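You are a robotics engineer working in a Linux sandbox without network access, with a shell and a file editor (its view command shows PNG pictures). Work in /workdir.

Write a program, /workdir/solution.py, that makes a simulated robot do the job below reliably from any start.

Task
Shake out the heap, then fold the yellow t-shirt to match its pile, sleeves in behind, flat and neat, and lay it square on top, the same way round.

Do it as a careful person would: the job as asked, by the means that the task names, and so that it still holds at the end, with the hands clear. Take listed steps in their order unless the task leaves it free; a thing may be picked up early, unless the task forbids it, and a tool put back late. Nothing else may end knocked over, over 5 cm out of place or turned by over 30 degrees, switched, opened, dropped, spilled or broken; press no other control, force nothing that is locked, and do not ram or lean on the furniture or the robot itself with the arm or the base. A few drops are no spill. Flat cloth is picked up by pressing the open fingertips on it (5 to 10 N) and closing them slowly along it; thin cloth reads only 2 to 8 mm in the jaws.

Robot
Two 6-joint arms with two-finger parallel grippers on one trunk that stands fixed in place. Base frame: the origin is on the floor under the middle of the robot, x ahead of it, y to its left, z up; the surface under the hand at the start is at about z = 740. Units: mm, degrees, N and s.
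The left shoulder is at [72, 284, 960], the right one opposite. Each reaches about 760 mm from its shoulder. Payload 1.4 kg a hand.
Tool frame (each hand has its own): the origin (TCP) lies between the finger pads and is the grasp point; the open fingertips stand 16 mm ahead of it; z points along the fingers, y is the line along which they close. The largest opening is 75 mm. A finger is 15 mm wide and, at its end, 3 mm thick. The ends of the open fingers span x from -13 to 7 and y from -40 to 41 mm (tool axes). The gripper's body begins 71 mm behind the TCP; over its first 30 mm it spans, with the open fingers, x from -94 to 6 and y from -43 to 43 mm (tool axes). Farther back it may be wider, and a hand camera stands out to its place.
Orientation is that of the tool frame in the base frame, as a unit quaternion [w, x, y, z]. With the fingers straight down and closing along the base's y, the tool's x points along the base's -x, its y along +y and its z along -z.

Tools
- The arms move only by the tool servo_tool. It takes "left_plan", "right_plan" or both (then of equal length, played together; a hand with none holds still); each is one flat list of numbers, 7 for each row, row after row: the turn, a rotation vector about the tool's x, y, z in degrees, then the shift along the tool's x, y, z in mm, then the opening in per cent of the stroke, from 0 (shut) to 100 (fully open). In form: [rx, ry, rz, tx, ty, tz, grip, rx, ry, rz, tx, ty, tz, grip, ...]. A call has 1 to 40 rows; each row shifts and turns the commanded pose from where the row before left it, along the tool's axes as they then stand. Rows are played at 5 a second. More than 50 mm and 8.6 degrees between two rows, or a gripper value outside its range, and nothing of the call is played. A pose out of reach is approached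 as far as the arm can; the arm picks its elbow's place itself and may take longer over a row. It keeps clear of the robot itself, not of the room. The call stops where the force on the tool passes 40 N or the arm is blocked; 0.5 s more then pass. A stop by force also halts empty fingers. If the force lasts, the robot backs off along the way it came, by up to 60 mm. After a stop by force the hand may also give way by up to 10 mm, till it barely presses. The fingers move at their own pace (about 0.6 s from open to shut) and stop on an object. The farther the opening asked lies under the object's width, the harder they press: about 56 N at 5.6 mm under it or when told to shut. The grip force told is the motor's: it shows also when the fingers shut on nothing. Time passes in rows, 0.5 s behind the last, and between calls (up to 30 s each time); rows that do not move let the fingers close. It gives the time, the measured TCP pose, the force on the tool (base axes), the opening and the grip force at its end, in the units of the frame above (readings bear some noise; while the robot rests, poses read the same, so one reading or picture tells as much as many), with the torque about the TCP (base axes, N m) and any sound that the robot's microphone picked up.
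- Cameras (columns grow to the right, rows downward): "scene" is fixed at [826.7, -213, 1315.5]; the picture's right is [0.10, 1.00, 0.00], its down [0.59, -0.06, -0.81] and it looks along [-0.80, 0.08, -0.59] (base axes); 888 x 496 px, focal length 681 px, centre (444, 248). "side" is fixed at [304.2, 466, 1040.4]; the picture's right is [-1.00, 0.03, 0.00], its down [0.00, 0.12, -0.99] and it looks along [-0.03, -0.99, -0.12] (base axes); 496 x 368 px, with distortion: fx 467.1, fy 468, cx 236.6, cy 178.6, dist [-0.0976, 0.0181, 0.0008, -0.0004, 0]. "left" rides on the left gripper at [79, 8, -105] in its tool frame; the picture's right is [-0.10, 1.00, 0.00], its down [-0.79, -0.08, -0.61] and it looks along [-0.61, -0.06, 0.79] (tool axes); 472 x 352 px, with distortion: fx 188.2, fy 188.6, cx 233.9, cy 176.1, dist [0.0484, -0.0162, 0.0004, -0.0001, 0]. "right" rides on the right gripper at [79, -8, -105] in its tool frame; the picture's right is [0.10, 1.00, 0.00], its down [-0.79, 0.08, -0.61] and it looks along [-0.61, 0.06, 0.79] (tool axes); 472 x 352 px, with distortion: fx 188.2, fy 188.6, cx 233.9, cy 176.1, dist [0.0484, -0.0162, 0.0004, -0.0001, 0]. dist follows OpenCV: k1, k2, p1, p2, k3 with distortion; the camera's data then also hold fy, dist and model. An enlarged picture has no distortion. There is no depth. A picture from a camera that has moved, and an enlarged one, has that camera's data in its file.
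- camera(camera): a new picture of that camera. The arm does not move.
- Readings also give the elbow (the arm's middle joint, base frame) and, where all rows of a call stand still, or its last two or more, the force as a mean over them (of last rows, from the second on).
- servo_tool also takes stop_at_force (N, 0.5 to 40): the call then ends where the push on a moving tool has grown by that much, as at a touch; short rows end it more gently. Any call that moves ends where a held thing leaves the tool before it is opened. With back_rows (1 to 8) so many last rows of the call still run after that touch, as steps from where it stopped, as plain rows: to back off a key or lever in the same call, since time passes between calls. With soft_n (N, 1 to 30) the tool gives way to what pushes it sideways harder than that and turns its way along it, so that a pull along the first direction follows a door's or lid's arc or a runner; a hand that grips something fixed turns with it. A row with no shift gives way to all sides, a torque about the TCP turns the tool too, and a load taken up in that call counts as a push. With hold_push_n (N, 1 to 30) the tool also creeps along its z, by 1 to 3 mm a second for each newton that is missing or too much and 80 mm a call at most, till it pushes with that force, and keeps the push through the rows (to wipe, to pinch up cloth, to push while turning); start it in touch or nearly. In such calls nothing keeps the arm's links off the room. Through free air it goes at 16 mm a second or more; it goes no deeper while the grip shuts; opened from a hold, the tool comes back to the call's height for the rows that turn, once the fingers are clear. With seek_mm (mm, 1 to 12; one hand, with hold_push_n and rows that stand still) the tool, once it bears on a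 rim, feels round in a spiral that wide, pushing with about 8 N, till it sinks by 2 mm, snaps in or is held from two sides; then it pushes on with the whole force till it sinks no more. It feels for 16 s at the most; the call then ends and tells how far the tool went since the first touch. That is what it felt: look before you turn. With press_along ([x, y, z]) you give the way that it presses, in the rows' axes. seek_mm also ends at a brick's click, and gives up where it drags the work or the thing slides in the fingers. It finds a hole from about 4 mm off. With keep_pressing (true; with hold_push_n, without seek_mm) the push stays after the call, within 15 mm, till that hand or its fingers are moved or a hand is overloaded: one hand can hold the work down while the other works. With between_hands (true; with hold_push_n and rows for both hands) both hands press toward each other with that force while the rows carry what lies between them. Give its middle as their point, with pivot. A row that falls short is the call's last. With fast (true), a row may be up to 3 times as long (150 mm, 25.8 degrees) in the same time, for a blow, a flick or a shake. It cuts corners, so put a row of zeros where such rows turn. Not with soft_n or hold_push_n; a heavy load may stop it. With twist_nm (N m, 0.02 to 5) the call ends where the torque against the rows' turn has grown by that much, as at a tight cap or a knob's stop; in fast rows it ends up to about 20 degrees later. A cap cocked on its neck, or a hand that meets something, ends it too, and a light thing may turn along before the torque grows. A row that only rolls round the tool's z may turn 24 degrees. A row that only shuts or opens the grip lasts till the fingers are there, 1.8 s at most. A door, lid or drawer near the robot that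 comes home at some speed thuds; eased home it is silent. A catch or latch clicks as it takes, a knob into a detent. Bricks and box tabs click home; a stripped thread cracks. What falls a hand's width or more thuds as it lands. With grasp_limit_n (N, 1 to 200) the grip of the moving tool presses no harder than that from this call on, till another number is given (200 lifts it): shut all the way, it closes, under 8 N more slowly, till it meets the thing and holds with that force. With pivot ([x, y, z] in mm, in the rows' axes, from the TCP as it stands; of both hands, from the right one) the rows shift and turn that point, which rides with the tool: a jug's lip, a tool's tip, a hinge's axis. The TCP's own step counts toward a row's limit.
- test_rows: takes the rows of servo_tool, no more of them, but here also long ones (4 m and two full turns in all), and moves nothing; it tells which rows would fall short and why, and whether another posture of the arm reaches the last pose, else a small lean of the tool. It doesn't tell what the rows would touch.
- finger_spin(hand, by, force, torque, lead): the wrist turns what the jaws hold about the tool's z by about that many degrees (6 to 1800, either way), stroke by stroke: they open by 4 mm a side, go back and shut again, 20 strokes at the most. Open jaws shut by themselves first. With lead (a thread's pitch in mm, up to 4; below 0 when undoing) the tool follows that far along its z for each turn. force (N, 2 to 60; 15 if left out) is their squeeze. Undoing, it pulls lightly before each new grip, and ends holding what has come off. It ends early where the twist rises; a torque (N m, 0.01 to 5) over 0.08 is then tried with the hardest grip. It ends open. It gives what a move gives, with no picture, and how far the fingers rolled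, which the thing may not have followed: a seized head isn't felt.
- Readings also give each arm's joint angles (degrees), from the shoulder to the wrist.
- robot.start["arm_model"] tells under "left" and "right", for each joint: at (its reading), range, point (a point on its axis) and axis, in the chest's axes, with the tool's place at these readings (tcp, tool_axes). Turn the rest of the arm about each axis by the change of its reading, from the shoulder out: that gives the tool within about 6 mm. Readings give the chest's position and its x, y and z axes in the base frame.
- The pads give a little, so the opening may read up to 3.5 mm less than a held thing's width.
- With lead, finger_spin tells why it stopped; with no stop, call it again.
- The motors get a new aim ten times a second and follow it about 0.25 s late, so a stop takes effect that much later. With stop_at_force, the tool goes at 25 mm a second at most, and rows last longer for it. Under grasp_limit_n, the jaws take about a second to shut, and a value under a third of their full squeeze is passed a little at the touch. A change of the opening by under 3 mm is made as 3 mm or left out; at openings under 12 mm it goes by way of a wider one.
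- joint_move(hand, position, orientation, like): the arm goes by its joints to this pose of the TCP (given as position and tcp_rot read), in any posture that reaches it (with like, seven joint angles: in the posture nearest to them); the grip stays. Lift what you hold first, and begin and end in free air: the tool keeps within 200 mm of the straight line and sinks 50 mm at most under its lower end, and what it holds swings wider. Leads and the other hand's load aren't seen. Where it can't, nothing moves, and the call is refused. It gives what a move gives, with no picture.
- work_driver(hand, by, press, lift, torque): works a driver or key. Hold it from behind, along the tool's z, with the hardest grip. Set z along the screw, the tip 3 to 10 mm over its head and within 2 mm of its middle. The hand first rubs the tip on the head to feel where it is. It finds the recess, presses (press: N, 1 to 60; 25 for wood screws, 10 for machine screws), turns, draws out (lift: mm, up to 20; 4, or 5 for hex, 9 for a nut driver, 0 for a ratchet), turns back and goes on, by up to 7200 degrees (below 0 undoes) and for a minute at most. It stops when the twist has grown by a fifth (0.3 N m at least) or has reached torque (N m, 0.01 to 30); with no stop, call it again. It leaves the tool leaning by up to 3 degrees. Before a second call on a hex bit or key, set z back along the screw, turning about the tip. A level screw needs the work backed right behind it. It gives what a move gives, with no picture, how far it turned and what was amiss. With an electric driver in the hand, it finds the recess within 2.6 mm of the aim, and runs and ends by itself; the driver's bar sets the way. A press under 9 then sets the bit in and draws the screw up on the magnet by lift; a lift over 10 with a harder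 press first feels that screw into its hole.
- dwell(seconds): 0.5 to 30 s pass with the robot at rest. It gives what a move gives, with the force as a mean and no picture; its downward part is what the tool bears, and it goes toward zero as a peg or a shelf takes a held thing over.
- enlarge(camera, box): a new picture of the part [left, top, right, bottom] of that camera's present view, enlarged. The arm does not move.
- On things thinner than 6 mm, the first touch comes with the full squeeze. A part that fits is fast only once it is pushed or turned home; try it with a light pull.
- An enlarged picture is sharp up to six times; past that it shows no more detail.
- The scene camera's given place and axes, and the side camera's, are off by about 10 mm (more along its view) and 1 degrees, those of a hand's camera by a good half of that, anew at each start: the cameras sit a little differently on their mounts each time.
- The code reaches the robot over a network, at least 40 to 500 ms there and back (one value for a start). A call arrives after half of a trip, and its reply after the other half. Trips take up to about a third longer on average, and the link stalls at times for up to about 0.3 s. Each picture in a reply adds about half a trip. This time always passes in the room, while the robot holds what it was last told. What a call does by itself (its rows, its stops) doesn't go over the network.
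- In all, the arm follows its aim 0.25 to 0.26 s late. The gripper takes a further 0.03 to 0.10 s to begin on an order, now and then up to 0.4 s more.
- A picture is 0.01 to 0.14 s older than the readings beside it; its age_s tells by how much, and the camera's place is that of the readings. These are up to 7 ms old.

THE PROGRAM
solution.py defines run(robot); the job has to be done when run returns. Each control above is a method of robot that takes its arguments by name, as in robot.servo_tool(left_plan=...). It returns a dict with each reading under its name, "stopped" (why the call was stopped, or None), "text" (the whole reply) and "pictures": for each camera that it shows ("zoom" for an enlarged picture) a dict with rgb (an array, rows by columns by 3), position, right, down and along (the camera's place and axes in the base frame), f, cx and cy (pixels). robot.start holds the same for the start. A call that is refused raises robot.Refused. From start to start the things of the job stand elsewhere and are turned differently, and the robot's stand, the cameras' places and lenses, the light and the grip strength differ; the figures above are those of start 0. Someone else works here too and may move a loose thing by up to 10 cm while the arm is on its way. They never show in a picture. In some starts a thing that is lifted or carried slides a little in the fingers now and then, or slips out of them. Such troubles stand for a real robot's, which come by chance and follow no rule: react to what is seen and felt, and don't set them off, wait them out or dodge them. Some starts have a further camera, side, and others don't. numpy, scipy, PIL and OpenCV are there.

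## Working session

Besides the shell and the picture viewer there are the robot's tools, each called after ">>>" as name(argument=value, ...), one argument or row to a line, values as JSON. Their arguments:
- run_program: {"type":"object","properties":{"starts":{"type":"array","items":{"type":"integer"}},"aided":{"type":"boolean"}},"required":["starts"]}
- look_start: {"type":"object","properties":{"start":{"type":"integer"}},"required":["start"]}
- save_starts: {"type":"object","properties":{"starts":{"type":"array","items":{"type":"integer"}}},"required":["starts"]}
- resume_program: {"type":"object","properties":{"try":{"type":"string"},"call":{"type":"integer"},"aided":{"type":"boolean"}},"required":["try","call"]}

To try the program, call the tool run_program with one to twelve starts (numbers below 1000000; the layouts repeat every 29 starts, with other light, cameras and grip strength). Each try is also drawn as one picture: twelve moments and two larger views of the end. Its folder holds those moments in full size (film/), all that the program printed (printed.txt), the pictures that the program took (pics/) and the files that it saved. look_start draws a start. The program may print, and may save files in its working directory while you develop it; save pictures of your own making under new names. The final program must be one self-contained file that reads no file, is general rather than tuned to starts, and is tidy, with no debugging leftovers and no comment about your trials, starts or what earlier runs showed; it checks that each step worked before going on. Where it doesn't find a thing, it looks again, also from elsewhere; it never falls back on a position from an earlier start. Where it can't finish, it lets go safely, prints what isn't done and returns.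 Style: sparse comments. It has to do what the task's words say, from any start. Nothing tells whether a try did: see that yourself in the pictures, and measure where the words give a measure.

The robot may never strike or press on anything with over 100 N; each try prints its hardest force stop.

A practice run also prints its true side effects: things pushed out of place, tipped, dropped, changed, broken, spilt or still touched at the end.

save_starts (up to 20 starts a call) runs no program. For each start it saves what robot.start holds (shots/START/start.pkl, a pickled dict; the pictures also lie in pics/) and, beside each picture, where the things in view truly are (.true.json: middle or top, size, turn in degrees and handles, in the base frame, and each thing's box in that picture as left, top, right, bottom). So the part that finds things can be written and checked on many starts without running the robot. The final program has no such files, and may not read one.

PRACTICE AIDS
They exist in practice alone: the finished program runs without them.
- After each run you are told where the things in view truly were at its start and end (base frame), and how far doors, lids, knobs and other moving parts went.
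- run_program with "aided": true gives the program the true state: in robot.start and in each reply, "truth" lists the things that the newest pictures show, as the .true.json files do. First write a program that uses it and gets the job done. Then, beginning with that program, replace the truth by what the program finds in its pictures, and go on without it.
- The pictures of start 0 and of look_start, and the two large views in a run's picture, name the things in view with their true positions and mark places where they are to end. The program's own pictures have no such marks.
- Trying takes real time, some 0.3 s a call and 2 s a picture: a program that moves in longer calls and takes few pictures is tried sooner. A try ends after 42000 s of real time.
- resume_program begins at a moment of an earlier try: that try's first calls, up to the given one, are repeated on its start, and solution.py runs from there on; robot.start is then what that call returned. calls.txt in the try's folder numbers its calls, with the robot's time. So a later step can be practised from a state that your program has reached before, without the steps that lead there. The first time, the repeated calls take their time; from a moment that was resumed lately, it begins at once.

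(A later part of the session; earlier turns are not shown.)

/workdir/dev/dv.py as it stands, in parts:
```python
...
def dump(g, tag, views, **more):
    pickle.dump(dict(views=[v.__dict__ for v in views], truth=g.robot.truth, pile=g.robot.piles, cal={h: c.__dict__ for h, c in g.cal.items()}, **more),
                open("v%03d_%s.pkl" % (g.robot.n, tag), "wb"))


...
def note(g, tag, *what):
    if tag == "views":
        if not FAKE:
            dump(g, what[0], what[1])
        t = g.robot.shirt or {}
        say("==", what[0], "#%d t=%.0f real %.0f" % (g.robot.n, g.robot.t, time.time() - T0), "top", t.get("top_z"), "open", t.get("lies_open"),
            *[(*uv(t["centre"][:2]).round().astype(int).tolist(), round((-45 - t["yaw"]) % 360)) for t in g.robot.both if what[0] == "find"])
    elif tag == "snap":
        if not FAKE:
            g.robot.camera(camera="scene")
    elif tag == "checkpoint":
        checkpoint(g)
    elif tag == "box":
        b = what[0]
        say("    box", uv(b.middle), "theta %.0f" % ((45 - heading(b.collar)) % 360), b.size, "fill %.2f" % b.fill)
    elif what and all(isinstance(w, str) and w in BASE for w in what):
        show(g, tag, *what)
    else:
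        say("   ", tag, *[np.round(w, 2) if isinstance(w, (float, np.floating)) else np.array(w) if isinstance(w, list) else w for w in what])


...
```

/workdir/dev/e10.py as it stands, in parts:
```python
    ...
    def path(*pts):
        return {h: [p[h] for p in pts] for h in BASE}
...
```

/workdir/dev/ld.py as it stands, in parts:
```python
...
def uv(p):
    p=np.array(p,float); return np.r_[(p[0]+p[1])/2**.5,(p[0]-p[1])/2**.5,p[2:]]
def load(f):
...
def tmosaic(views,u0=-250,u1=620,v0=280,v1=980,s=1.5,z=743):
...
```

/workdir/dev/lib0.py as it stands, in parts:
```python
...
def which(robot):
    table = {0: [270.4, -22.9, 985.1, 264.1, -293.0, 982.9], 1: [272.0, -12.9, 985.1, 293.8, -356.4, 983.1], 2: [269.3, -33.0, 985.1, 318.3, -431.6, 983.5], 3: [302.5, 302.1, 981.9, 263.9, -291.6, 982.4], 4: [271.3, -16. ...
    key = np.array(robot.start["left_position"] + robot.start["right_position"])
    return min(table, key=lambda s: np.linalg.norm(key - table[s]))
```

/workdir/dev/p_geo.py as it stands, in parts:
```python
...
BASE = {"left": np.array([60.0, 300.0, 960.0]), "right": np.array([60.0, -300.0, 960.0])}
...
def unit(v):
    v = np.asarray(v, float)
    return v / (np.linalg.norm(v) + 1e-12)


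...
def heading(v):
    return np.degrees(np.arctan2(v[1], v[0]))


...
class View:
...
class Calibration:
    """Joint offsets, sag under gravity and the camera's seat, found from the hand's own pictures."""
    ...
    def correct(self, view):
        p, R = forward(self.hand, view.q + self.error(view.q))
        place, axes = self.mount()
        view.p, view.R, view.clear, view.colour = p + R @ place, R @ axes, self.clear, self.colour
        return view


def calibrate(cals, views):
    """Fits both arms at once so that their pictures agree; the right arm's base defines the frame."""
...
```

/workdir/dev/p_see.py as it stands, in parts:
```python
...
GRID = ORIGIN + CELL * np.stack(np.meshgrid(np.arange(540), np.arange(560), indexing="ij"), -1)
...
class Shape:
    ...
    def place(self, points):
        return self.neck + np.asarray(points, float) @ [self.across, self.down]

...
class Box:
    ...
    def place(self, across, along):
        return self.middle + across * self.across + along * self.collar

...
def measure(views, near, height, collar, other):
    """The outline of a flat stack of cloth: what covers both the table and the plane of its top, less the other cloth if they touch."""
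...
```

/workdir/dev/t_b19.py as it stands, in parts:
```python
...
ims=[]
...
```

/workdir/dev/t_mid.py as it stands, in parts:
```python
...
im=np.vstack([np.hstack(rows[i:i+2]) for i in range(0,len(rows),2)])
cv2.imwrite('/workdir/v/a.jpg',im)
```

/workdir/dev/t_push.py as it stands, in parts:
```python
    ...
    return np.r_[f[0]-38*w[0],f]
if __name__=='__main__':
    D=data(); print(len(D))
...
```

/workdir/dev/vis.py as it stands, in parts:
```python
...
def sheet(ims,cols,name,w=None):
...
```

>>> run_program(
  starts=[100,101,102,103,104,105,106,107,108,109,110,111],
)

```text
start 100: the program ran to its end; ended at 424 s after 303 calls; force stops 0; side effects: none; picture: runs/086_start100/film.png
truly, at the start (base frame, mm): yellow t-shirt middle [398.0, -245.0, 773.0], its own corners (two of the hem, then the upper outer ends) [[473.0, -299.0, 750.0], [434.0, -225.0, 741.0], [389.0, -142.0, 745.0], [367.0, -335.0, 741.0]], the middle of its top edge [311.0, -214.0, 745.0], 21% lying open; steel pot middle [198.0, -467.0, 768.0], turned 135.0 degrees; brass sieve middle [136.0, -508.0, 764.0], turned 135.0 degrees; splash ring middle [98.0, -567.0, 747.0], turned 135.0 degrees
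truly, at the end (base frame, mm): yellow t-shirt middle [743.0, -120.0, 794.0], its own corners (two of the hem, then the upper outer ends) [[798.0, -138.0, 786.0], [795.0, -174.0, 790.0], [764.0, -115.0, 796.0], [698.0, -156.0, 795.0]], the middle of its top edge [806.0, -200.0, 789.0], 28% lying open; door middle [475.0, 546.0, 999.0], turned to 0.0 degrees (shut 0.0, open 100.0); folded yellow t-shirt middle [756.0, -120.0, 770.0], turned -136.0 degrees; folded yellow t-shirt middle [753.0, -115.0, 750.0], turned -136.0 degrees; door lever middle [679.0, 342.0, 1021.0], turned to -0.0 degrees (shut 0.0, open 40.0)
truly, parts that move: door turns from 0 (shut) to 100 (open) degrees: 0 at the start, 0 to 0 on the way, 0 at the end; door lever turns from 0 (shut) to 40 (open) degrees: -0 at the start, -0 to -0 on the way, -0 at the end

start 101: the program ran to its end; ended at 1047 s after 743 calls; force stops 0; side effects: none; picture: runs/086_start101/film.png
truly, at the start (base frame, mm): yellow t-shirt middle [401.0, -243.0, 773.0], its own corners (two of the hem, then the upper outer ends) [[326.0, -189.0, 750.0], [365.0, -263.0, 741.0], [410.0, -346.0, 745.0], [432.0, -153.0, 741.0]], the middle of its top edge [488.0, -274.0, 745.0], 21% lying open; steel pot middle [198.0, -467.0, 768.0], turned 135.0 degrees; brass sieve middle [136.0, -508.0, 764.0], turned 135.0 degrees; splash ring middle [98.0, -567.0, 747.0], turned 135.0 degrees
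truly, at the end (base frame, mm): yellow t-shirt middle [741.0, -55.0, 794.0], its own corners (two of the hem, then the upper outer ends) [[805.0, -91.0, 789.0], [747.0, -110.0, 786.0], [767.0, -53.0, 798.0], [732.0, -63.0, 787.0]], the middle of its top edge [812.0, -117.0, 787.0], 29% lying open; door middle [475.0, 546.0, 999.0], turned to 0.0 degrees (shut 0.0, open 100.0); folded yellow t-shirt middle [751.0, -61.0, 770.0], turned -132.0 degrees; folded yellow t-shirt middle [747.0, -57.0, 750.0], turned -133.0 degrees; door lever middle [679.0, 342.0, 1021.0], turned to -0.0 degrees (shut 0.0, open 40.0)
truly, parts that move: door turns from 0 (shut) to 100 (open) degrees: 0 at the start, 0 to 0 on the way, 0 at the end; door lever turns from 0 (shut) to 40 (open) degrees: -0 at the start, -0 to -0 on the way, -0 at the end

start 102: the program ran to its end; ended at 774 s after 565 calls; force stops 0; side effects: none; picture: runs/086_start102/film.png
truly, at the start (base frame, mm): yellow t-shirt middle [401.0, -243.0, 773.0], its own corners (two of the hem, then the upper outer ends) [[326.0, -189.0, 750.0], [365.0, -263.0, 741.0], [410.0, -346.0, 745.0], [432.0, -153.0, 741.0]], the middle of its top edge [488.0, -274.0, 745.0], 21% lying open; steel pot middle [198.0, -467.0, 768.0], turned 135.0 degrees; brass sieve middle [136.0, -508.0, 764.0], turned 135.0 degrees; splash ring middle [98.0, -567.0, 747.0], turned 135.0 degrees; wooden caddy middle [251.0, -675.0, 756.0], turned -135.0 degrees
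truly, at the end (base frame, mm): yellow t-shirt middle [731.0, -110.0, 793.0], its own corners (two of the hem, then the upper outer ends) [[794.0, -108.0, 786.0], [801.0, -157.0, 796.0], [756.0, -80.0, 795.0], [714.0, -148.0, 789.0]], the middle of its top edge [814.0, -162.0, 789.0], 29% lying open; door middle [475.0, 546.0, 999.0], turned to 0.0 degrees (shut 0.0, open 100.0); folded yellow t-shirt middle [744.0, -105.0, 770.0], turned -108.0 degrees; folded yellow t-shirt middle [735.0, -105.0, 750.0], turned -108.0 degrees; door lever middle [679.0, 342.0, 1021.0], turned to -0.0 degrees (shut 0.0, open 40.0)
truly, parts that move: door turns from 0 (shut) to 100 (open) degrees: 0 at the start, 0 to 0 on the way, 0 at the end; door lever turns from 0 (shut) to 40 (open) degrees: -0 at the start, -0 to -0 on the way, -0 at the end

start 103: the program ran to its end; ended at 456 s after 319 calls; force stops 0; side effects: none; picture: runs/086_start103/film.png
truly, at the start (base frame, mm): yellow t-shirt middle [436.0, -279.0, 773.0], its own corners (two of the hem, then the upper outer ends) [[361.0, -224.0, 750.0], [400.0, -298.0, 741.0], [445.0, -381.0, 745.0], [468.0, -188.0, 741.0]], the middle of its top edge [524.0, -309.0, 745.0], 21% lying open; steel pot middle [233.0, -502.0, 768.0], turned 135.0 degrees; brass sieve middle [171.0, -543.0, 764.0], turned 135.0 degrees; splash ring middle [133.0, -602.0, 747.0], turned 135.0 degrees; washer lid middle [54.0, -624.0, 750.0], turned 135.0 degrees; wooden caddy middle [286.0, -711.0, 756.0], turned -135.0 degrees
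truly, at the end (base frame, mm): yellow t-shirt middle [783.0, -189.0, 793.0], its own corners (two of the hem, then the upper outer ends) [[844.0, -176.0, 795.0], [837.0, -215.0, 790.0], [794.0, -162.0, 792.0], [772.0, -182.0, 785.0]], the middle of its top edge [867.0, -258.0, 781.0], 30% lying open; door middle [511.0, 511.0, 999.0], turned to 0.0 degrees (shut 0.0, open 100.0); folded yellow t-shirt middle [791.0, -185.0, 770.0], turned -118.0 degrees; folded yellow t-shirt middle [795.0, -186.0, 750.0], turned -116.0 degrees; door lever middle [715.0, 306.0, 1021.0], turned to -0.0 degrees (shut 0.0, open 40.0)
truly, parts that move: door turns from 0 (shut) to 100 (open) degrees: 0 at the start, 0 to 0 on the way, 0 at the end; door lever turns from 0 (shut) to 40 (open) degrees: -0 at the start, -0 to -0 on the way, -0 at the end

start 104: the program ran to its end; ended at 366 s after 269 calls; force stops 0; side effects: none; picture: runs/086_start104/film.png
truly, at the start (base frame, mm): yellow t-shirt middle [398.0, -245.0, 773.0], its own corners (two of the hem, then the upper outer ends) [[473.0, -299.0, 750.0], [434.0, -225.0, 741.0], [389.0, -142.0, 745.0], [367.0, -335.0, 741.0]], the middle of its top edge [311.0, -214.0, 745.0], 21% lying open; steel pot middle [198.0, -467.0, 768.0], turned 135.0 degrees; brass sieve middle [136.0, -508.0, 764.0], turned 135.0 degrees; splash ring middle [98.0, -567.0, 747.0], turned 135.0 degrees
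truly, at the end (base frame, mm): yellow t-shirt middle [709.0, -42.0, 792.0], its own corners (two of the hem, then the upper outer ends) [[767.0, -109.0, 789.0], [721.0, -125.0, 792.0], [736.0, -25.0, 795.0], [703.0, -52.0, 786.0]], the middle of its top edge [747.0, -119.0, 788.0], 31% lying open; door middle [475.0, 546.0, 999.0], turned to 0.0 degrees (shut 0.0, open 100.0); folded yellow t-shirt middle [712.0, -55.0, 770.0], turned -155.0 degrees; folded yellow t-shirt middle [710.0, -45.0, 750.0], turned -157.0 degrees; door lever middle [679.0, 342.0, 1021.0], turned to -0.0 degrees (shut 0.0, open 40.0)
truly, parts that move: door turns from 0 (shut) to 100 (open) degrees: 0 at the start, 0 to 0 on the way, 0 at the end; door lever turns from 0 (shut) to 40 (open) degrees: -0 at the start, -0 to -0 on the way, -0 at the end

start 105: the program ran to its end; ended at 398 s after 284 calls; force stops 0; side effects: none; picture: runs/086_start105/film.png
truly, at the start (base frame, mm): yellow t-shirt middle [401.0, -243.0, 773.0], its own corners (two of the hem, then the upper outer ends) [[326.0, -189.0, 750.0], [365.0, -263.0, 741.0], [410.0, -346.0, 745.0], [432.0, -153.0, 741.0]], the middle of its top edge [488.0, -274.0, 745.0], 21% lying open; steel pot middle [198.0, -467.0, 768.0], turned 135.0 degrees; brass sieve middle [136.0, -508.0, 764.0], turned 135.0 degrees; splash ring middle [98.0, -567.0, 747.0], turned 135.0 degrees; wooden caddy middle [251.0, -675.0, 756.0], turned -135.0 degrees; washer lid middle [19.0, -589.0, 750.0], turned 135.0 degrees
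truly, at the end (base frame, mm): yellow t-shirt middle [684.0, -61.0, 793.0], its own corners (two of the hem, then the upper outer ends) [[747.0, -82.0, 794.0], [710.0, -118.0, 794.0], [700.0, -87.0, 805.0], [691.0, -109.0, 790.0]], the middle of its top edge [749.0, -120.0, 787.0], 30% lying open; door middle [475.0, 546.0, 999.0], turned to 0.0 degrees (shut 0.0, open 100.0); folded yellow t-shirt middle [691.0, -67.0, 770.0], turned -135.0 degrees; folded yellow t-shirt middle [688.0, -61.0, 750.0], turned -136.0 degrees; door lever middle [679.0, 342.0, 1021.0], turned to -0.0 degrees (shut 0.0, open 40.0)
truly, parts that move: door turns from 0 (shut) to 100 (open) degrees: 0 at the start, 0 to 0 on the way, 0 at the end; door lever turns from 0 (shut) to 40 (open) degrees: -0 at the start, -0 to -0 on the way, -0 at the end

start 106: the program ran to its end; ended at 550 s after 342 calls; force stops 0; side effects: tee pile was pushed out of place; picture: runs/086_start106/film.png
truly, at the start (base frame, mm): yellow t-shirt middle [365.0, -349.0, 773.0], its own corners (two of the hem, then the upper outer ends) [[290.0, -295.0, 750.0], [330.0, -369.0, 741.0], [375.0, -452.0, 745.0], [397.0, -259.0, 741.0]], the middle of its top edge [453.0, -380.0, 745.0], 21% lying open; steel pot middle [163.0, -573.0, 768.0], turned 135.0 degrees; brass sieve middle [100.0, -614.0, 764.0], turned 135.0 degrees
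truly, at the end (base frame, mm): yellow t-shirt middle [765.0, -181.0, 794.0], its own corners (two of the hem, then the upper outer ends) [[827.0, -230.0, 799.0], [763.0, -237.0, 787.0], [810.0, -166.0, 799.0], [735.0, -196.0, 786.0]], the middle of its top edge [804.0, -262.0, 791.0], 28% lying open; door middle [440.0, 440.0, 999.0], turned to 0.0 degrees (shut 0.0, open 100.0); steel pot middle [163.0, -573.0, 768.0], turned 135.0 degrees; door lever middle [644.0, 236.0, 1021.0], turned to -0.0 degrees (shut 0.0, open 40.0); brass sieve middle [100.0, -614.0, 764.0], turned 135.0 degrees
truly, parts that move: door turns from 0 (shut) to 100 (open) degrees: 0 at the start, 0 to 0 on the way, 0 at the end; door lever turns from 0 (shut) to 40 (open) degrees: -0 at the start, -0 to -0 on the way, -0 at the end
Not done: the pile is not back in its place

start 107: the program ran to its end; ended at 746 s after 440 calls; force stops 0; side effects: none; picture: runs/086_start107/film.png
truly, at the start (base frame, mm): yellow t-shirt middle [398.0, -245.0, 773.0], its own corners (two of the hem, then the upper outer ends) [[473.0, -299.0, 750.0], [434.0, -225.0, 741.0], [389.0, -142.0, 745.0], [367.0, -335.0, 741.0]], the middle of its top edge [311.0, -214.0, 745.0], 21% lying open; steel pot middle [198.0, -467.0, 768.0], turned 135.0 degrees; brass sieve middle [136.0, -508.0, 764.0], turned 135.0 degrees; splash ring middle [98.0, -567.0, 747.0], turned 135.0 degrees; washer lid middle [19.0, -589.0, 750.0], turned 135.0 degrees
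truly, at the end (base frame, mm): yellow t-shirt middle [665.0, -38.0, 795.0], its own corners (two of the hem, then the upper outer ends) [[725.0, -56.0, 786.0], [704.0, -96.0, 792.0], [651.0, -54.0, 785.0], [674.0, -76.0, 786.0]], the middle of its top edge [710.0, -127.0, 792.0], 29% lying open; folded yellow t-shirt middle [671.0, -45.0, 770.0], turned -139.0 degrees; door middle [475.0, 546.0, 999.0], turned to 0.0 degrees (shut 0.0, open 100.0); folded yellow t-shirt middle [671.0, -45.0, 750.0], turned -137.0 degrees; door lever middle [679.0, 342.0, 1021.0], turned to -0.0 degrees (shut 0.0, open 40.0)
truly, parts that move: door turns from 0 (shut) to 100 (open) degrees: 0 at the start, 0 to 0 on the way, 0 at the end; door lever turns from 0 (shut) to 40 (open) degrees: -0 at the start, -0 to -0 on the way, -0 at the end

start 108: the program ran to its end; ended at 440 s after 320 calls; force stops 0; side effects: none; picture: runs/086_start108/film.png
truly, at the start (base frame, mm): yellow t-shirt middle [365.0, -349.0, 773.0], its own corners (two of the hem, then the upper outer ends) [[290.0, -295.0, 750.0], [330.0, -369.0, 741.0], [375.0, -452.0, 745.0], [397.0, -259.0, 741.0]], the middle of its top edge [453.0, -380.0, 745.0], 21% lying open; steel pot middle [163.0, -573.0, 768.0], turned 135.0 degrees; brass sieve middle [100.0, -614.0, 764.0], turned 135.0 degrees; splash ring middle [62.0, -673.0, 747.0], turned 135.0 degrees; door lever middle [644.0, 236.0, 1021.0], turned to -0.0 degrees (shut 0.0, open 40.0)
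truly, at the end (base frame, mm): yellow t-shirt middle [721.0, -194.0, 794.0], its own corners (two of the hem, then the upper outer ends) [[780.0, -262.0, 792.0], [734.0, -272.0, 796.0], [744.0, -219.0, 802.0], [705.0, -189.0, 785.0]], the middle of its top edge [737.0, -268.0, 796.0], 29% lying open; door middle [440.0, 440.0, 999.0], turned to 0.0 degrees (shut 0.0, open 100.0); steel pot middle [163.0, -573.0, 768.0], turned 135.0 degrees; door lever middle [644.0, 236.0, 1021.0], turned to -0.0 degrees (shut 0.0, open 40.0); brass sieve middle [100.0, -614.0, 764.0], turned 135.0 degrees; splash ring middle [62.0, -673.0, 747.0], turned 135.0 degrees
truly, parts that move: door lever turns from 0 (shut) to 40 (open) degrees: -0 at the start, -0 to -0 on the way, -0 at the end; door turns from 0 (shut) to 100 (open) degrees: 0 at the start, 0 to 0 on the way, 0 at the end
Not done: the pile is not back in its place

start 109: the program ran to its end; ended at 561 s after 335 calls; force stops 0; side effects: none; picture: runs/086_start109/film.png
truly, at the start (base frame, mm): yellow t-shirt middle [401.0, -243.0, 773.0], its own corners (two of the hem, then the upper outer ends) [[326.0, -189.0, 750.0], [365.0, -263.0, 741.0], [410.0, -346.0, 745.0], [432.0, -153.0, 741.0]], the middle of its top edge [488.0, -274.0, 745.0], 21% lying open; steel pot middle [198.0, -467.0, 768.0], turned 135.0 degrees; brass sieve middle [136.0, -508.0, 764.0], turned 135.0 degrees
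truly, at the end (base frame, mm): yellow t-shirt middle [704.0, -77.0, 794.0], its own corners (two of the hem, then the upper outer ends) [[777.0, -64.0, 793.0], [772.0, -126.0, 789.0], [727.0, -43.0, 806.0], [678.0, -67.0, 790.0]], the middle of its top edge [785.0, -112.0, 787.0], 28% lying open; door middle [475.0, 546.0, 999.0], turned to 0.0 degrees (shut 0.0, open 100.0); folded yellow t-shirt middle [721.0, -70.0, 770.0], turned -104.0 degrees; folded yellow t-shirt middle [712.0, -70.0, 750.0], turned -105.0 degrees; door lever middle [679.0, 342.0, 1021.0], turned to -0.0 degrees (shut 0.0, open 40.0)
truly, parts that move: door turns from 0 (shut) to 100 (open) degrees: 0 at the start, 0 to 0 on the way, 0 at the end; door lever turns from 0 (shut) to 40 (open) degrees: -0 at the start, -0 to -0 on the way, -0 at the end

start 110: the program ran to its end; ended at 471 s after 315 calls; force stops 0; side effects: none; picture: runs/086_start110/film.png
truly, at the start (base frame, mm): yellow t-shirt middle [401.0, -243.0, 773.0], its own corners (two of the hem, then the upper outer ends) [[326.0, -189.0, 750.0], [365.0, -263.0, 741.0], [410.0, -346.0, 745.0], [432.0, -153.0, 741.0]], the middle of its top edge [488.0, -274.0, 745.0], 21% lying open; steel pot middle [198.0, -467.0, 768.0], turned 135.0 degrees; brass sieve middle [136.0, -508.0, 764.0], turned 135.0 degrees; splash ring middle [98.0, -567.0, 747.0], turned 135.0 degrees; wooden caddy middle [251.0, -675.0, 756.0], turned -135.0 degrees; washer lid middle [19.0, -589.0, 750.0], turned 135.0 degrees
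truly, at the end (base frame, mm): yellow t-shirt middle [739.0, -36.0, 793.0], its own corners (two of the hem, then the upper outer ends) [[826.0, -68.0, 792.0], [776.0, -112.0, 795.0], [778.0, -60.0, 788.0], [702.0, -27.0, 785.0]], the middle of its top edge [811.0, -80.0, 789.0], 29% lying open; door middle [475.0, 546.0, 999.0], turned to 0.0 degrees (shut 0.0, open 100.0); folded yellow t-shirt middle [743.0, -42.0, 770.0], turned -128.0 degrees; folded yellow t-shirt middle [744.0, -39.0, 750.0], turned -128.0 degrees; door lever middle [679.0, 342.0, 1021.0], turned to -0.0 degrees (shut 0.0, open 40.0)
truly, parts that move: door turns from 0 (shut) to 100 (open) degrees: 0 at the start, 0 to 0 on the way, 0 at the end; door lever turns from 0 (shut) to 40 (open) degrees: -0 at the start, -0 to -0 on the way, -0 at the end

start 111: the program ran to its end; ended at 454 s after 306 calls; force stops 0; side effects: none; picture: runs/086_start111/film.png
truly, at the start (base frame, mm): yellow t-shirt middle [398.0, -245.0, 773.0], its own corners (two of the hem, then the upper outer ends) [[473.0, -299.0, 750.0], [434.0, -225.0, 741.0], [389.0, -142.0, 745.0], [367.0, -335.0, 741.0]], the middle of its top edge [311.0, -214.0, 745.0], 21% lying open; steel pot middle [198.0, -467.0, 768.0], turned 135.0 degrees; brass sieve middle [136.0, -508.0, 764.0], turned 135.0 degrees; door middle [475.0, 546.0, 999.0], turned to 0.0 degrees (shut 0.0, open 100.0); splash ring middle [98.0, -567.0, 747.0], turned 135.0 degrees; wooden caddy middle [251.0, -675.0, 756.0], turned -135.0 degrees; door lever middle [679.0, 342.0, 1021.0], turned to -0.0 degrees (shut 0.0, open 40.0); washer lid middle [19.0, -589.0, 750.0], turned 135.0 degrees
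truly, at the end (base frame, mm): yellow t-shirt middle [706.0, -61.0, 794.0], its own corners (two of the hem, then the upper outer ends) [[759.0, -113.0, 789.0], [715.0, -132.0, 786.0], [742.0, -70.0, 803.0], [689.0, -74.0, 785.0]], the middle of its top edge [747.0, -127.0, 786.0], 27% lying open; door middle [475.0, 546.0, 999.0], turned to 0.0 degrees (shut 0.0, open 100.0); folded yellow t-shirt middle [703.0, -67.0, 770.0], turned -155.0 degrees; folded yellow t-shirt middle [703.0, -70.0, 750.0], turned -151.0 degrees; door lever middle [679.0, 342.0, 1021.0], turned to -0.0 degrees (shut 0.0, open 40.0)
truly, parts that move: door turns from 0 (shut) to 100 (open) degrees: 0 at the start, 0 to 0 on the way, 0 at the end; door lever turns from 0 (shut) to 40 (open) degrees: -0 at the start, -0 to -0 on the way, -0 at the end
```

```bash
cd /workdir/dev; cat ld.py; ls ../runs/086_start106/pics | head -12; ls ../runs/086_start106/pics | tail -8; cat ../runs/086_start106/pics/$(ls ../runs/086_start106/pics | tail -2 | head -1); tail -30 ../runs/086_start106/calls.txt | tr '\n' ';'; grep -m1 "== find" ../runs/077_start77/log.txt ../runs/077_start79/log.txt
```

```text
import pickle,glob,os,sys
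import numpy as np, cv2
from vis import sheet
src=''.join(open('/workdir/dev/'+f).read() for f in ('p_geo.py','p_rig.py','p_see.py','p_hands.py','p_job.py') if os.path.exists('/workdir/dev/'+f))
exec(compile(src,'lib','exec'))
np.set_printoptions(precision=1,suppress=True,linewidth=200)
def tab(u,v,z=740): return np.array([(u+v)/2**.5,(u-v)/2**.5,z])
def uv(p):
    p=np.array(p,float); return np.r_[(p[0]+p[1])/2**.5,(p[0]-p[1])/2**.5,p[2:]]
def load(f):
    d=pickle.load(open(f,'rb'))
    cal={}
    for h,c in d['cal'].items():
        cal[h]=Calibration(h); cal[h].__dict__.update(c)
        if 'gripper' in c: cal[h].clear=ndimage.binary_erosion(~c['gripper'],iterations=4)
    V=[]
    old=cal['right'].x[12]>.2 and 'gripper' in d['cal']['right']
    if old:
        X=pickle.load(open('/workdir/dev/newcal.pkl','rb'))[int(f.split('start')[1].split('/')[0])]
        for h in cal: cal[h].x=X[h]
    for x in d['views']:
        v=View.__new__(View); v.__dict__.update(x); V.append(v)
        if old: cal[v.hand].correct(v)
        if not hasattr(v,'clear'):
            v.clear=cal[v.hand].clear
    for v in V:
        if getattr(v,'colour',None) is None: v.colour=table_colour([w for w in V if w.hand==v.hand],v.clear) if not any(getattr(w,'colour',None) is not None and w.hand==v.hand for w in V) else [w.colour for w in V if getattr(w,'colour',None) is not None and w.hand==v.hand][0]
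    d['views']=V; d['cal']=cal
    return d
def tmosaic(views,u0=-250,u1=620,v0=280,v1=980,s=1.5,z=743):
    # table frame picture: u to the left, v upward (as the robot sees it)
    Vv,U=np.meshgrid(np.arange(v1,v0,-s),np.arange(u1,u0,-s),indexing='ij')
    P=np.stack([(U+Vv)/2**.5,(U-Vv)/2**.5,U*0+z],-1)
    out=np.zeros(U.shape+(3,),np.float32); W=np.zeros(U.shape,np.float32)
    for v in views:
        px=v.project(P).astype(np.float32)
        im=cv2.remap(v.rgb,px[...,0],px[...,1],cv2.INTER_LINEAR).astype(np.float32)
        ok=cv2.remap(v.clear.astype(np.uint8),px[...,0],px[...,1],cv2.INTER_NEAREST)>0
        d=P-v.p; r=np.linalg.norm(d,axis=-1)
        w=ok*((-d[...,2]/r)**2*400/r*(v.K[0,0]/188)**.3)**20
        out+=im*w[...,None]; W+=w
    im=(out/np.maximum(W,1e-30)[...,None]).astype(np.uint8)
    def pt(p):
        q=uv(p); return int((u1-q[0])/s),int((v1-q[1])/s)
    for u in range(int(np.ceil(u0/100))*100,u1,100):
        c=int((u1-u)/s); im[::6,c:c+1]=(255,255,255); cv2.putText(im,str(u),(c,im.shape[0]-3),0,.4,(255,0,0))
    for v in range(int(np.ceil(v0/100))*100,v1,100):
        r=int((v1-v)/s); im[r:r+1,::6]=(255,255,255); cv2.putText(im,str(v),(0,r),0,.4,(255,0,0))
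    return im,pt
def drawn(f,truth=True,**kw):
    d=load(f); im,pt=tmosaic(d['views'],**kw)
    t=d['truth'].get('yellow t-shirt')
    if truth and t and 'own_corners' in t:
        for k,c in enumerate(t['own_corners']+[t['neck']]): cv2.circle(im,pt(c),3,[(255,0,0),(255,0,0),(0,0,255),(0,0,255),(255,0,255)][k],-1)
    cv2.putText(im,f.split('runs/')[-1][:-4],(3,14),0,.5,(255,0,0),1)
    return im

def uvview(img,u0=-250,u1=620,v0=280,v1=980,s=1.5):
    Vv,U=np.meshgrid(np.arange(v1,v0,-s),np.arange(u1,u0,-s),indexing='ij')
    P=(np.stack([(U+Vv)/2**.5,(U-Vv)/2**.5],-1)-ORIGIN)/CELL
    im=cv2.remap(np.clip(img,0,255).astype(np.uint8),P[...,1].astype(np.float32),P[...,0].astype(np.float32),cv2.INTER_LINEAR)
    def pt(p):
        q=uv(p); return int((u1-q[0])/s),int((v1-q[1])/s)
    return im,pt
def edge(m): return m&~ndimage.binary_erosion(m)
def T(u,v): return tab(u,v)[:2]
000_left.json
000_left.png
000_right.json
000_right.png
000_scene.json
000_scene.png
000_side.json
000_side.png
003_right.json
003_right.png
006_right.json
006_right.png
372_right.json
372_right.png
374_right.json
374_right.png
380_right.json
380_right.png
382_right.json
382_right.png
{"position": [427.9, -227.1, 1084.5], "right": [-0.3855, 0.9213, -0.0512], "down": [0.4758, 0.2461, 0.8444], "along": [0.7906, 0.3012, -0.5333], "f": 188.2, "cx": 233.9, "cy": 176.1, "fy": 188.6, "dist": [0.0484, -0.0162, 0.0004, -0.0001, 0], "model": "radial", "age_s": 0.029}313 485.1 s servo_tool;314 486.7 s servo_tool;315 487.8 s servo_tool;316 495.1 s servo_tool;317 497.3 s servo_tool;318 499.4 s servo_tool;319 501.6 s servo_tool;320 501.9 s camera;321 503.5 s servo_tool;322 503.8 s camera;323 506.9 s servo_tool;324 508.4 s servo_tool;325 520.6 s servo_tool;326 522.3 s servo_tool;327 525.3 s servo_tool;328 525.5 s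 camera;329 527.1 s servo_tool;330 527.4 s camera;331 530.6 s servo_tool;332 532.0 s servo_tool;333 536.6 s servo_tool;334 538.2 s servo_tool;335 540.8 s servo_tool;336 541.1 s camera;337 542.6 s servo_tool;338 542.9 s camera;339 544.6 s servo_tool;340 546.3 s servo_tool;341 548.4 s servo_tool;342 549.7 s servo_tool;../runs/077_start77/log.txt:== find #47 t=62 real 125 top 852.0 open 0.21 (377, 697, 73) (383, 689, 75)
../runs/077_start79/log.txt:== find #47 t=64 real 125 top 852.0 open 0.21 (338, 659, 92) (342, 653, 94)
```

```bash
cd /workdir/dev; cat > off.py <<'E'
from ld import *
import json
def pics(run):
    out=[]
    for f in sorted(glob.glob('/workdir/runs/%s/pics/*.json'%run),key=lambda f:int(f.split('/')[-1].split('_')[0])):
        n,h=f.split('/')[-1][:-5].split('_')[:2]
        if int(n)==0 or h not in BASE: continue
        out.append((int(n),h,f))
    return out
def getview(f,h):
    j=json.load(open(f)); j['rgb']=cv2.imread(f[:-4]+'png')[...,::-1]
    return View(j,h)
def cals(run):
    c='/tmp/cal_%s.pkl'%run
    cal={h:Calibration(h) for h in BASE}
    if os.path.exists(c):
        for h,d in pickle.load(open(c,'rb')).items(): cal[h].__dict__.update(d)
    else:
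        calibrate(cal,[getview(f,h) for n,h,f in pics(run)[:20]])
        pickle.dump({h:k.__dict__ for h,k in cal.items()},open(c,'wb'))
    return cal
def pairs(run):
    """inspect pairs: two right views, two numbers apart, at the same radius"""
    cal=cals(run); P=[p for p in pics(run)[20:] if p[1]=='right']; out=[]
    R=[np.linalg.norm(np.array(json.load(open(f))['position'][:2])-BASE['right'][:2]) for n,h,f in P]
    XY=[np.array(json.load(open(f))['position']) for n,h,f in P]
    for i in range(len(P)-1):
        if P[i+1][0]-P[i][0]<=3 and abs(R[i]-R[i+1])<8 and np.linalg.norm(XY[i]-XY[i+1])>25 and XY[i][2]>1050 and (not out or out[-1][0]!=P[i-1][0]):
            out.append((P[i][0],[cal['right'].correct(getview(f,h)) for n,h,f in P[i:i+2]]))
    return out
NONE=np.zeros(GRID.shape[:2],bool)
def aimpoint(V):
    c=(V[0].p+V[1].p)[:2]/2-BASE['right'][:2]
    return BASE['right'][:2]+unit(c)*np.interp(np.linalg.norm(c)+82,[190,370,540],[270,460,790])
if __name__=='__main__':
    run=sys.argv[1]; PP=pairs(run); ims=[]
    for n,V in PP[:1]+PP[-int(sys.argv[2]):]:
        a=aimpoint(V); z=40 if n==PP[0][0] else float(sys.argv[3])
        try:
            b=measure(V,a,z,None,NONE); a=b.middle; print(n,uv(b.middle),'theta %.0f'%((45-heading(b.collar))%360),b.size,'%.2f'%b.fill)
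        except Failed as e: print(n,e)
        c=uv(a); im,pt=tmosaic(V,int(c[0]-150),int(c[0]+150),int(c[1]-150),int(c[1]+150),1,740+z*.8)
        cv2.putText(im,str(n),(3,14),0,.5,(255,0,0),1); ims.append(im[:299,:299])
    sheet(ims,5,'/workdir/v/a.jpg')
E
cat vis.py | head -20; python3 off.py 086_start106 9 70
```

```text
import numpy as np, cv2, pickle, json
def project(pic, P):
    d = np.asarray(P,float) - pic['position']
    z = d@np.asarray(pic['along']); x = d@np.asarray(pic['right'])/z; y = d@np.asarray(pic['down'])/z
    r2=x*x+y*y
    if pic.get('dist') is not None:
        k1,k2,p1,p2,k3=pic['dist']; s=1+k1*r2+k2*r2*r2
        x,y=x*s+2*p1*x*y+p2*(r2+2*x*x), y*s+p1*(r2+2*y*y)+2*p2*x*y
    u=pic['f']*x+pic['cx']; v=pic.get('fy',pic['f'])*y+pic['cy']
    bad=(z<=0)|(r2>2.6)
    return np.where(bad,-9999,u),np.where(bad,-9999,v)
def top(pic,x0=0,x1=1000,y0=-850,y1=250,s=2.0,z=740,grid=True):
    X,Y=np.meshgrid(np.arange(x1,x0,-s),np.arange(y1,y0,-s),indexing='ij')
    u,v=project(pic,np.stack([X,Y,X*0+z],-1))
    im=cv2.remap(pic['rgb'],u.astype(np.float32),v.astype(np.float32),cv2.INTER_LINEAR)
    if grid:
      for x in range(int(np.ceil(x0/100))*100,int(x1),100):
        r=int((x1-x)/s); im[r:r+1,::3]=(255,255,0); cv2.putText(im,str(x),(0,r),0,.4,(255,0,0))
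      for y in range(int(np.ceil(y0/100))*100,int(y1),100):
        c=int((y1-y)/s); im[::3,c:c+1]=(255,255,0); cv2.putText(im,str(y),(c,10),0,.4,(255,0,0))
55 [381.3 688.4] theta 72 [164.6 195. ] 0.94
314 [344.3 687.2] theta 168 [142.9 161.5] 0.97
322 [370.3 693.3] theta 178 [144.5 157.6] 0.97
331 [384.4 700.5] theta 181 [144.3 156.4] 0.97
335 [ 11.  535.1] theta 188 [156.5 172.4] 0.90
345 [249.3 587.5] theta 181 [150.1 162.8] 0.97
349 [ 11.1 534.3] theta 189 [156.8 172.1] 0.91
363 [248.7 603.9] theta 173 [189.1 195.1] 0.90
372 [355.8 653.7] theta 130 [215.2 186.8] 0.88
380 [419.6 672.7] theta 115 [221.2 187.9] 0.88
```

View /workdir/v/a.jpg

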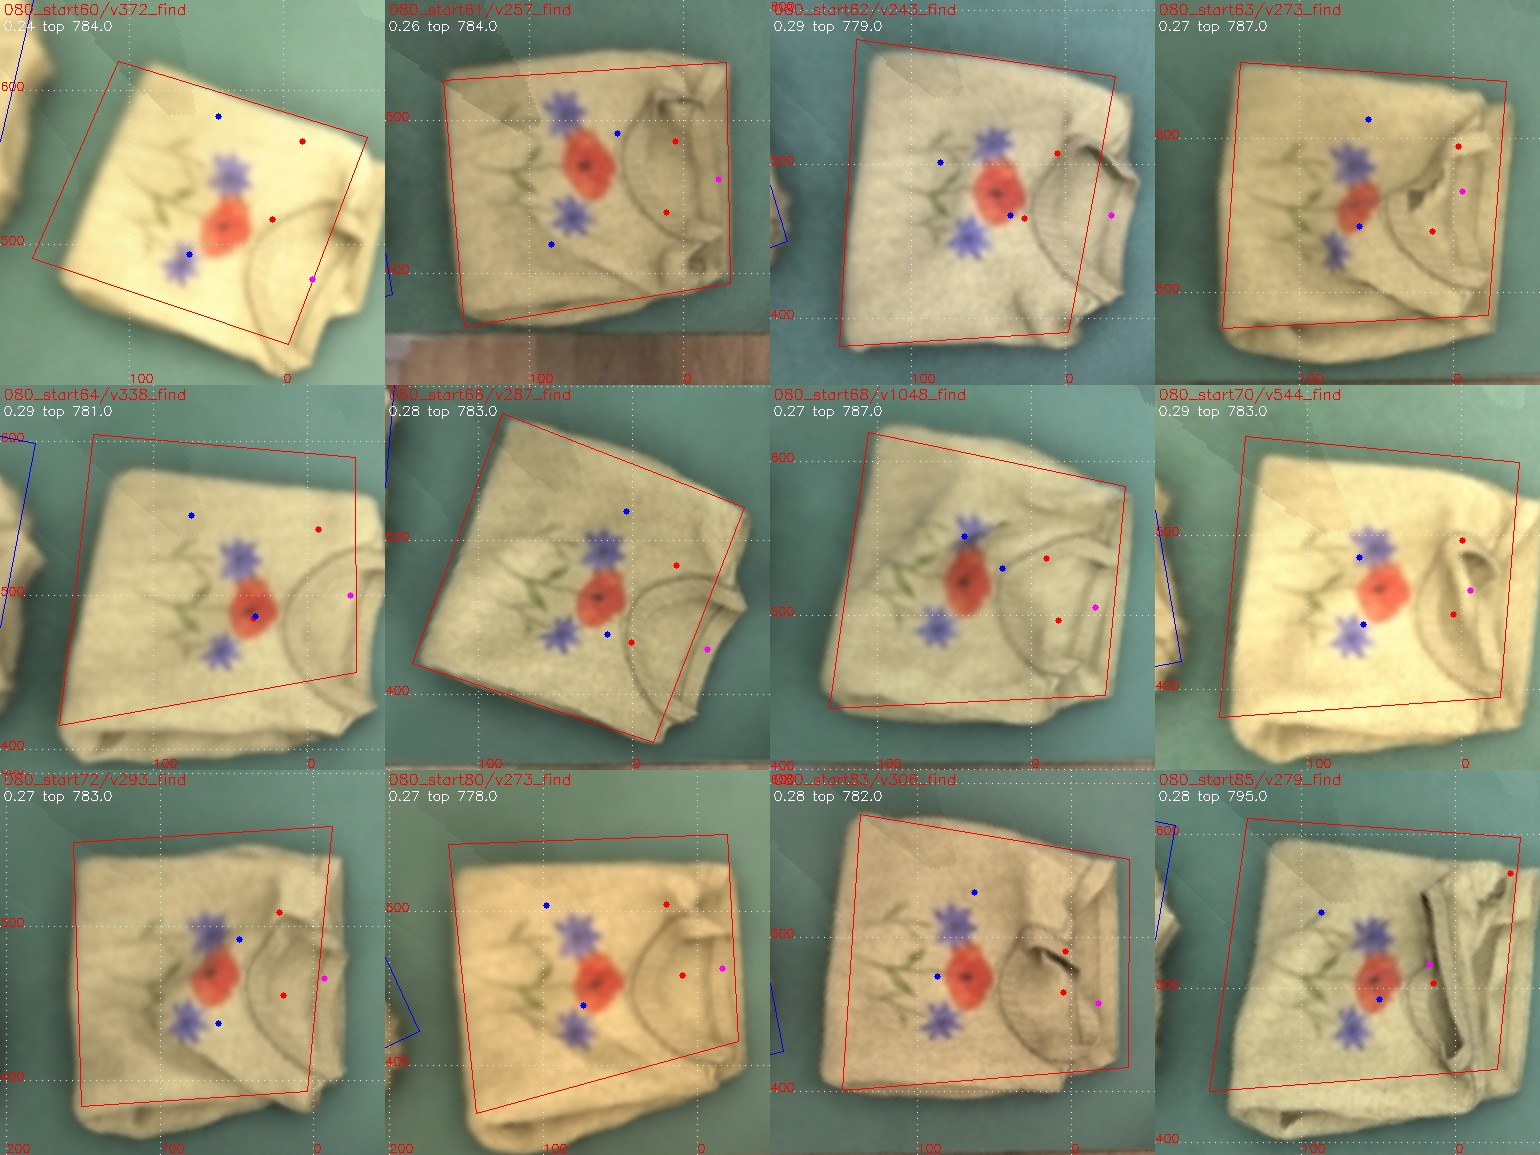

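```bash
cd /workdir/dev; grep -A8 "def sheet" vis.py; sed -i "s#sheet(ims,5,'/workdir/v/a.jpg')#cv2.imwrite('/workdir/v/a.jpg',sheet(ims,5)[...,::-1])#" off.py; python3 off.py 086_start106 4 70 >/dev/null; cp ../v/a.jpg /tmp/1.jpg; python3 off.py 086_start108 4 70; python3 -c "
import cv2,numpy as np
cv2.imwrite('/workdir/v/a.jpg',np.vstack([cv2.imread('/tmp/1.jpg'),cv2.imread('/workdir/v/a.jpg')]))"
```

```text
def sheet(ims,cols,name,w=None):
    if w: ims=[cv2.resize(i,(w,int(i.shape[0]*w/i.shape[1])),interpolation=cv2.INTER_AREA) for i in ims]
    h=max(i.shape[0] for i in ims); w=max(i.shape[1] for i in ims)
    rows=(len(ims)+cols-1)//cols
    out=np.zeros((rows*h,cols*w,3),np.uint8)
    for k,i in enumerate(ims):
        out[k//cols*h:k//cols*h+i.shape[0],k%cols*w:k%cols*w+i.shape[1]]=i
    cv2.imwrite('/workdir/v/'+name+'.jpg',out[:,:,::-1],[1,90])
53 [333.8 654.5] theta 90 [164.  192.9] 0.94
327 [269.4 561.4] theta 180 [152.7 159.8] 0.96
331 [ 30.9 511.4] theta 191 [154.8 171.9] 0.95
345 [270.8 572.1] theta 185 [179.7 195.7] 0.94
354 [373.3 655.8] theta 118 [211.3 191.4] 0.91Traceback (most recent call last):
  File "/workdir/dev/off.py", line 44, in <module>
    cv2.imwrite('/workdir/v/a.jpg',sheet(ims,5)[...,::-1])
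                                   ~~~~~^^^^^^^
TypeError: sheet() missing 1 required positional argument: 'name'
Traceback (most recent call last):
  File "/workdir/dev/off.py", line 44, in <module>
    cv2.imwrite('/workdir/v/a.jpg',sheet(ims,5)[...,::-1])
                                   ~~~~~^^^^^^^
TypeError: sheet() missing 1 required positional argument: 'name'
```

```bash
cd /workdir/dev; sed -i "s#cv2.imwrite('/workdir/v/a.jpg',sheet(ims,5)\[...,::-1\])#sheet(ims,5,'a')#" off.py; python3 off.py 086_start106 4 70 >/dev/null; cp ../v/a.jpg /tmp/1.jpg; python3 off.py 086_start108 4 70 >/dev/null; python3 -c "
import cv2,numpy as np
cv2.imwrite('/workdir/v/a.jpg',np.vstack([cv2.imread('/tmp/1.jpg'),cv2.imread('/workdir/v/a.jpg')]))"
```

```text
(no output)
```

View /workdir/v/a.jpg

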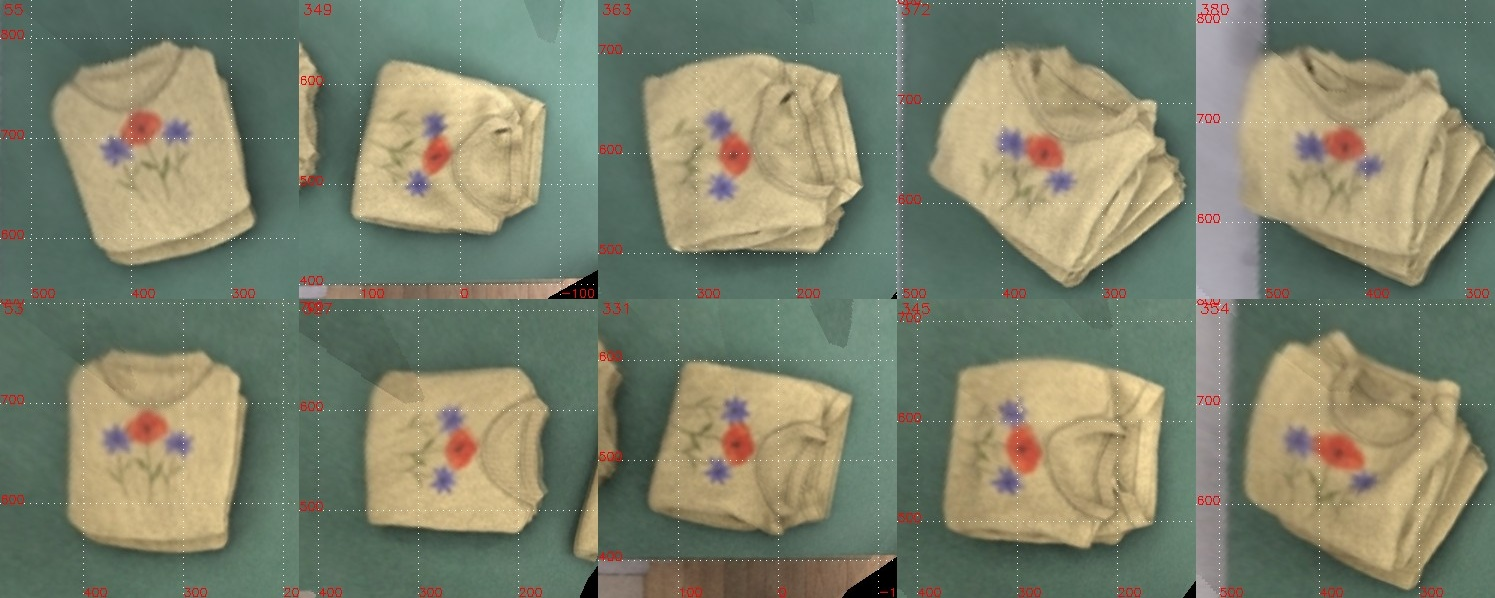

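```bash
cd /workdir/dev; cat > offall.py <<'E'
from off import *
# offall.py batch which...: which = pack, stack, end
ims=[]
for r in sorted(glob.glob('/workdir/runs/%s'%sys.argv[1]),key=lambda d:int(d.split('start')[1])):
    run=r.split('/')[-1]; PP=pairs(run); last=[n for n,h,f in pics(run) if h=='left'][-1]
    k=next((i for i,(n,V) in enumerate(PP) if n>last),len(PP)-1); txt=run
    for w in sys.argv[2:]:
        (n,V),z={'home':(PP[0],40),'pile':(PP[k-2],40),'pack':(PP[k-1],30),'stack':(PP[k],86),'end':(PP[-1],86)}[w]
        a=aimpoint(V); b=None
        try:
            b=measure(V,a,z,None,NONE); a=b.middle; txt+=' | %s %s %.0f %s %.2f'%(w,uv(b.middle).round(),(45-heading(b.collar))%360,b.size.round(),b.fill)
        except Failed as e: txt+=' | ?'
        if w in('home','pile'): continue
        c=uv(a); im,pt=tmosaic(V,int(c[0]-130),int(c[0]+130),int(c[1]-130),int(c[1]+130),1,740+z*.8)
        if b: cv2.polylines(im,[np.array([pt(b.place(i*b.size[0]/2,j*b.size[1]/2)) for i,j in((1,1),(1,-1),(-1,-1),(-1,1))])],True,(255,0,0))
        cv2.putText(im,'%s %s'%(run[9:],w),(3,14),0,.5,(255,0,0),1); ims.append(im[:259,:259])
    print(txt,'pushes back',len(PP)-1-k)
sheet(ims,6,'a')
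E
python3 offall.py '086_*' home pack stack end
```

```text
086_start100 | home [445. 619.] 99 [165. 195.] 0.94 | pack [ 65. 477.] 180 [182. 184.] 0.92 | stack [309. 477.] 171 [177. 176.] 0.93 | ? pushes back 2
086_start101 | home [490. 535.] 86 [157. 194.] 0.94 | pack [ 62. 484.] 186 [187. 182.] 0.92 | stack [310. 508.] 170 [181. 177.] 0.93 | end [482. 544.] 90 [173. 177.] 0.96 pushes back 2
086_start102 | home [434. 579.] 55 [167. 196.] 0.95 | pack [ 65. 461.] 172 [174. 184.] 0.95 | stack [310. 447.] 153 [166. 184.] 0.96 | end [439. 576.] 63 [163. 187.] 0.95 pushes back 3
086_start103 | home [414. 691.] 73 [155. 197.] 0.91 | pack [ 42. 530.] 189 [185. 183.] 0.93 | stack [287. 570.] 179 [178. 178.] 0.96 | end [408. 678.] 73 [169. 181.] 0.93 pushes back 3
086_start104 | home [463. 534.] 117 [161. 186.] 0.95 | pack [ 54. 456.] 180 [197. 188.] 0.92 | stack [296. 464.] 167 [190. 183.] 0.93 | end [463. 536.] 111 [184. 181.] 0.94 pushes back 2
086_start105 | home [438. 506.] 100 [160. 189.] 0.95 | pack [ 59. 451.] 177 [190. 181.] 0.92 | stack [295. 441.] 165 [188. 175.] 0.93 | end [432. 520.] 91 [182. 178.] 0.95 pushes back 1
086_start106 | home [381. 688.] 72 [165. 195.] 0.94 | pack [ 19. 543.] 191 [173. 192.] 0.93 | stack [243. 599.] 172 [180. 186.] 0.90 | end [409. 665.] 113 [204. 179.] 0.89 pushes back 2
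086_start107 | home [444. 501.] 85 [161. 191.] 0.94 | pack [ 46. 486.] 190 [173. 187.] 0.94 | stack [291. 530.] 180 [177. 184.] 0.93 | end [442. 503.] 96 [175. 183.] 0.94 pushes back 3
086_start108 | home [334. 654.] 90 [164. 193.] 0.94 | pack [ 40. 521.] 191 [172. 192.] 0.95 | stack [264. 568.] 185 [173. 185.] 0.94 | end [365. 651.] 119 [196. 180.] 0.91 pushes back 1
086_start109 | home [461. 520.] 56 [167. 197.] 0.95 | pack [ 63. 441.] 178 [180. 182.] 0.94 | stack [309. 434.] 151 [170. 190.] 0.94 | end [452. 529.] 59 [167. 184.] 0.94 pushes back 3
086_start110 | home [499. 535.] 91 [163. 193.] 0.94 | pack [ 58. 453.] 181 [191. 188.] 0.95 | stack [297. 460.] 171 [182. 182.] 0.95 | end [487. 537.] 88 [176. 182.] 0.95 pushes back 2
086_start111 | home [440. 550.] 99 [163. 193.] 0.94 | pack [ 63. 501.] 195 [177. 191.] 0.94 | stack [293. 567.] 187 [180. 181.] 0.93 | end [458. 556.] 105 [188. 180.] 0.92 pushes back 5
```

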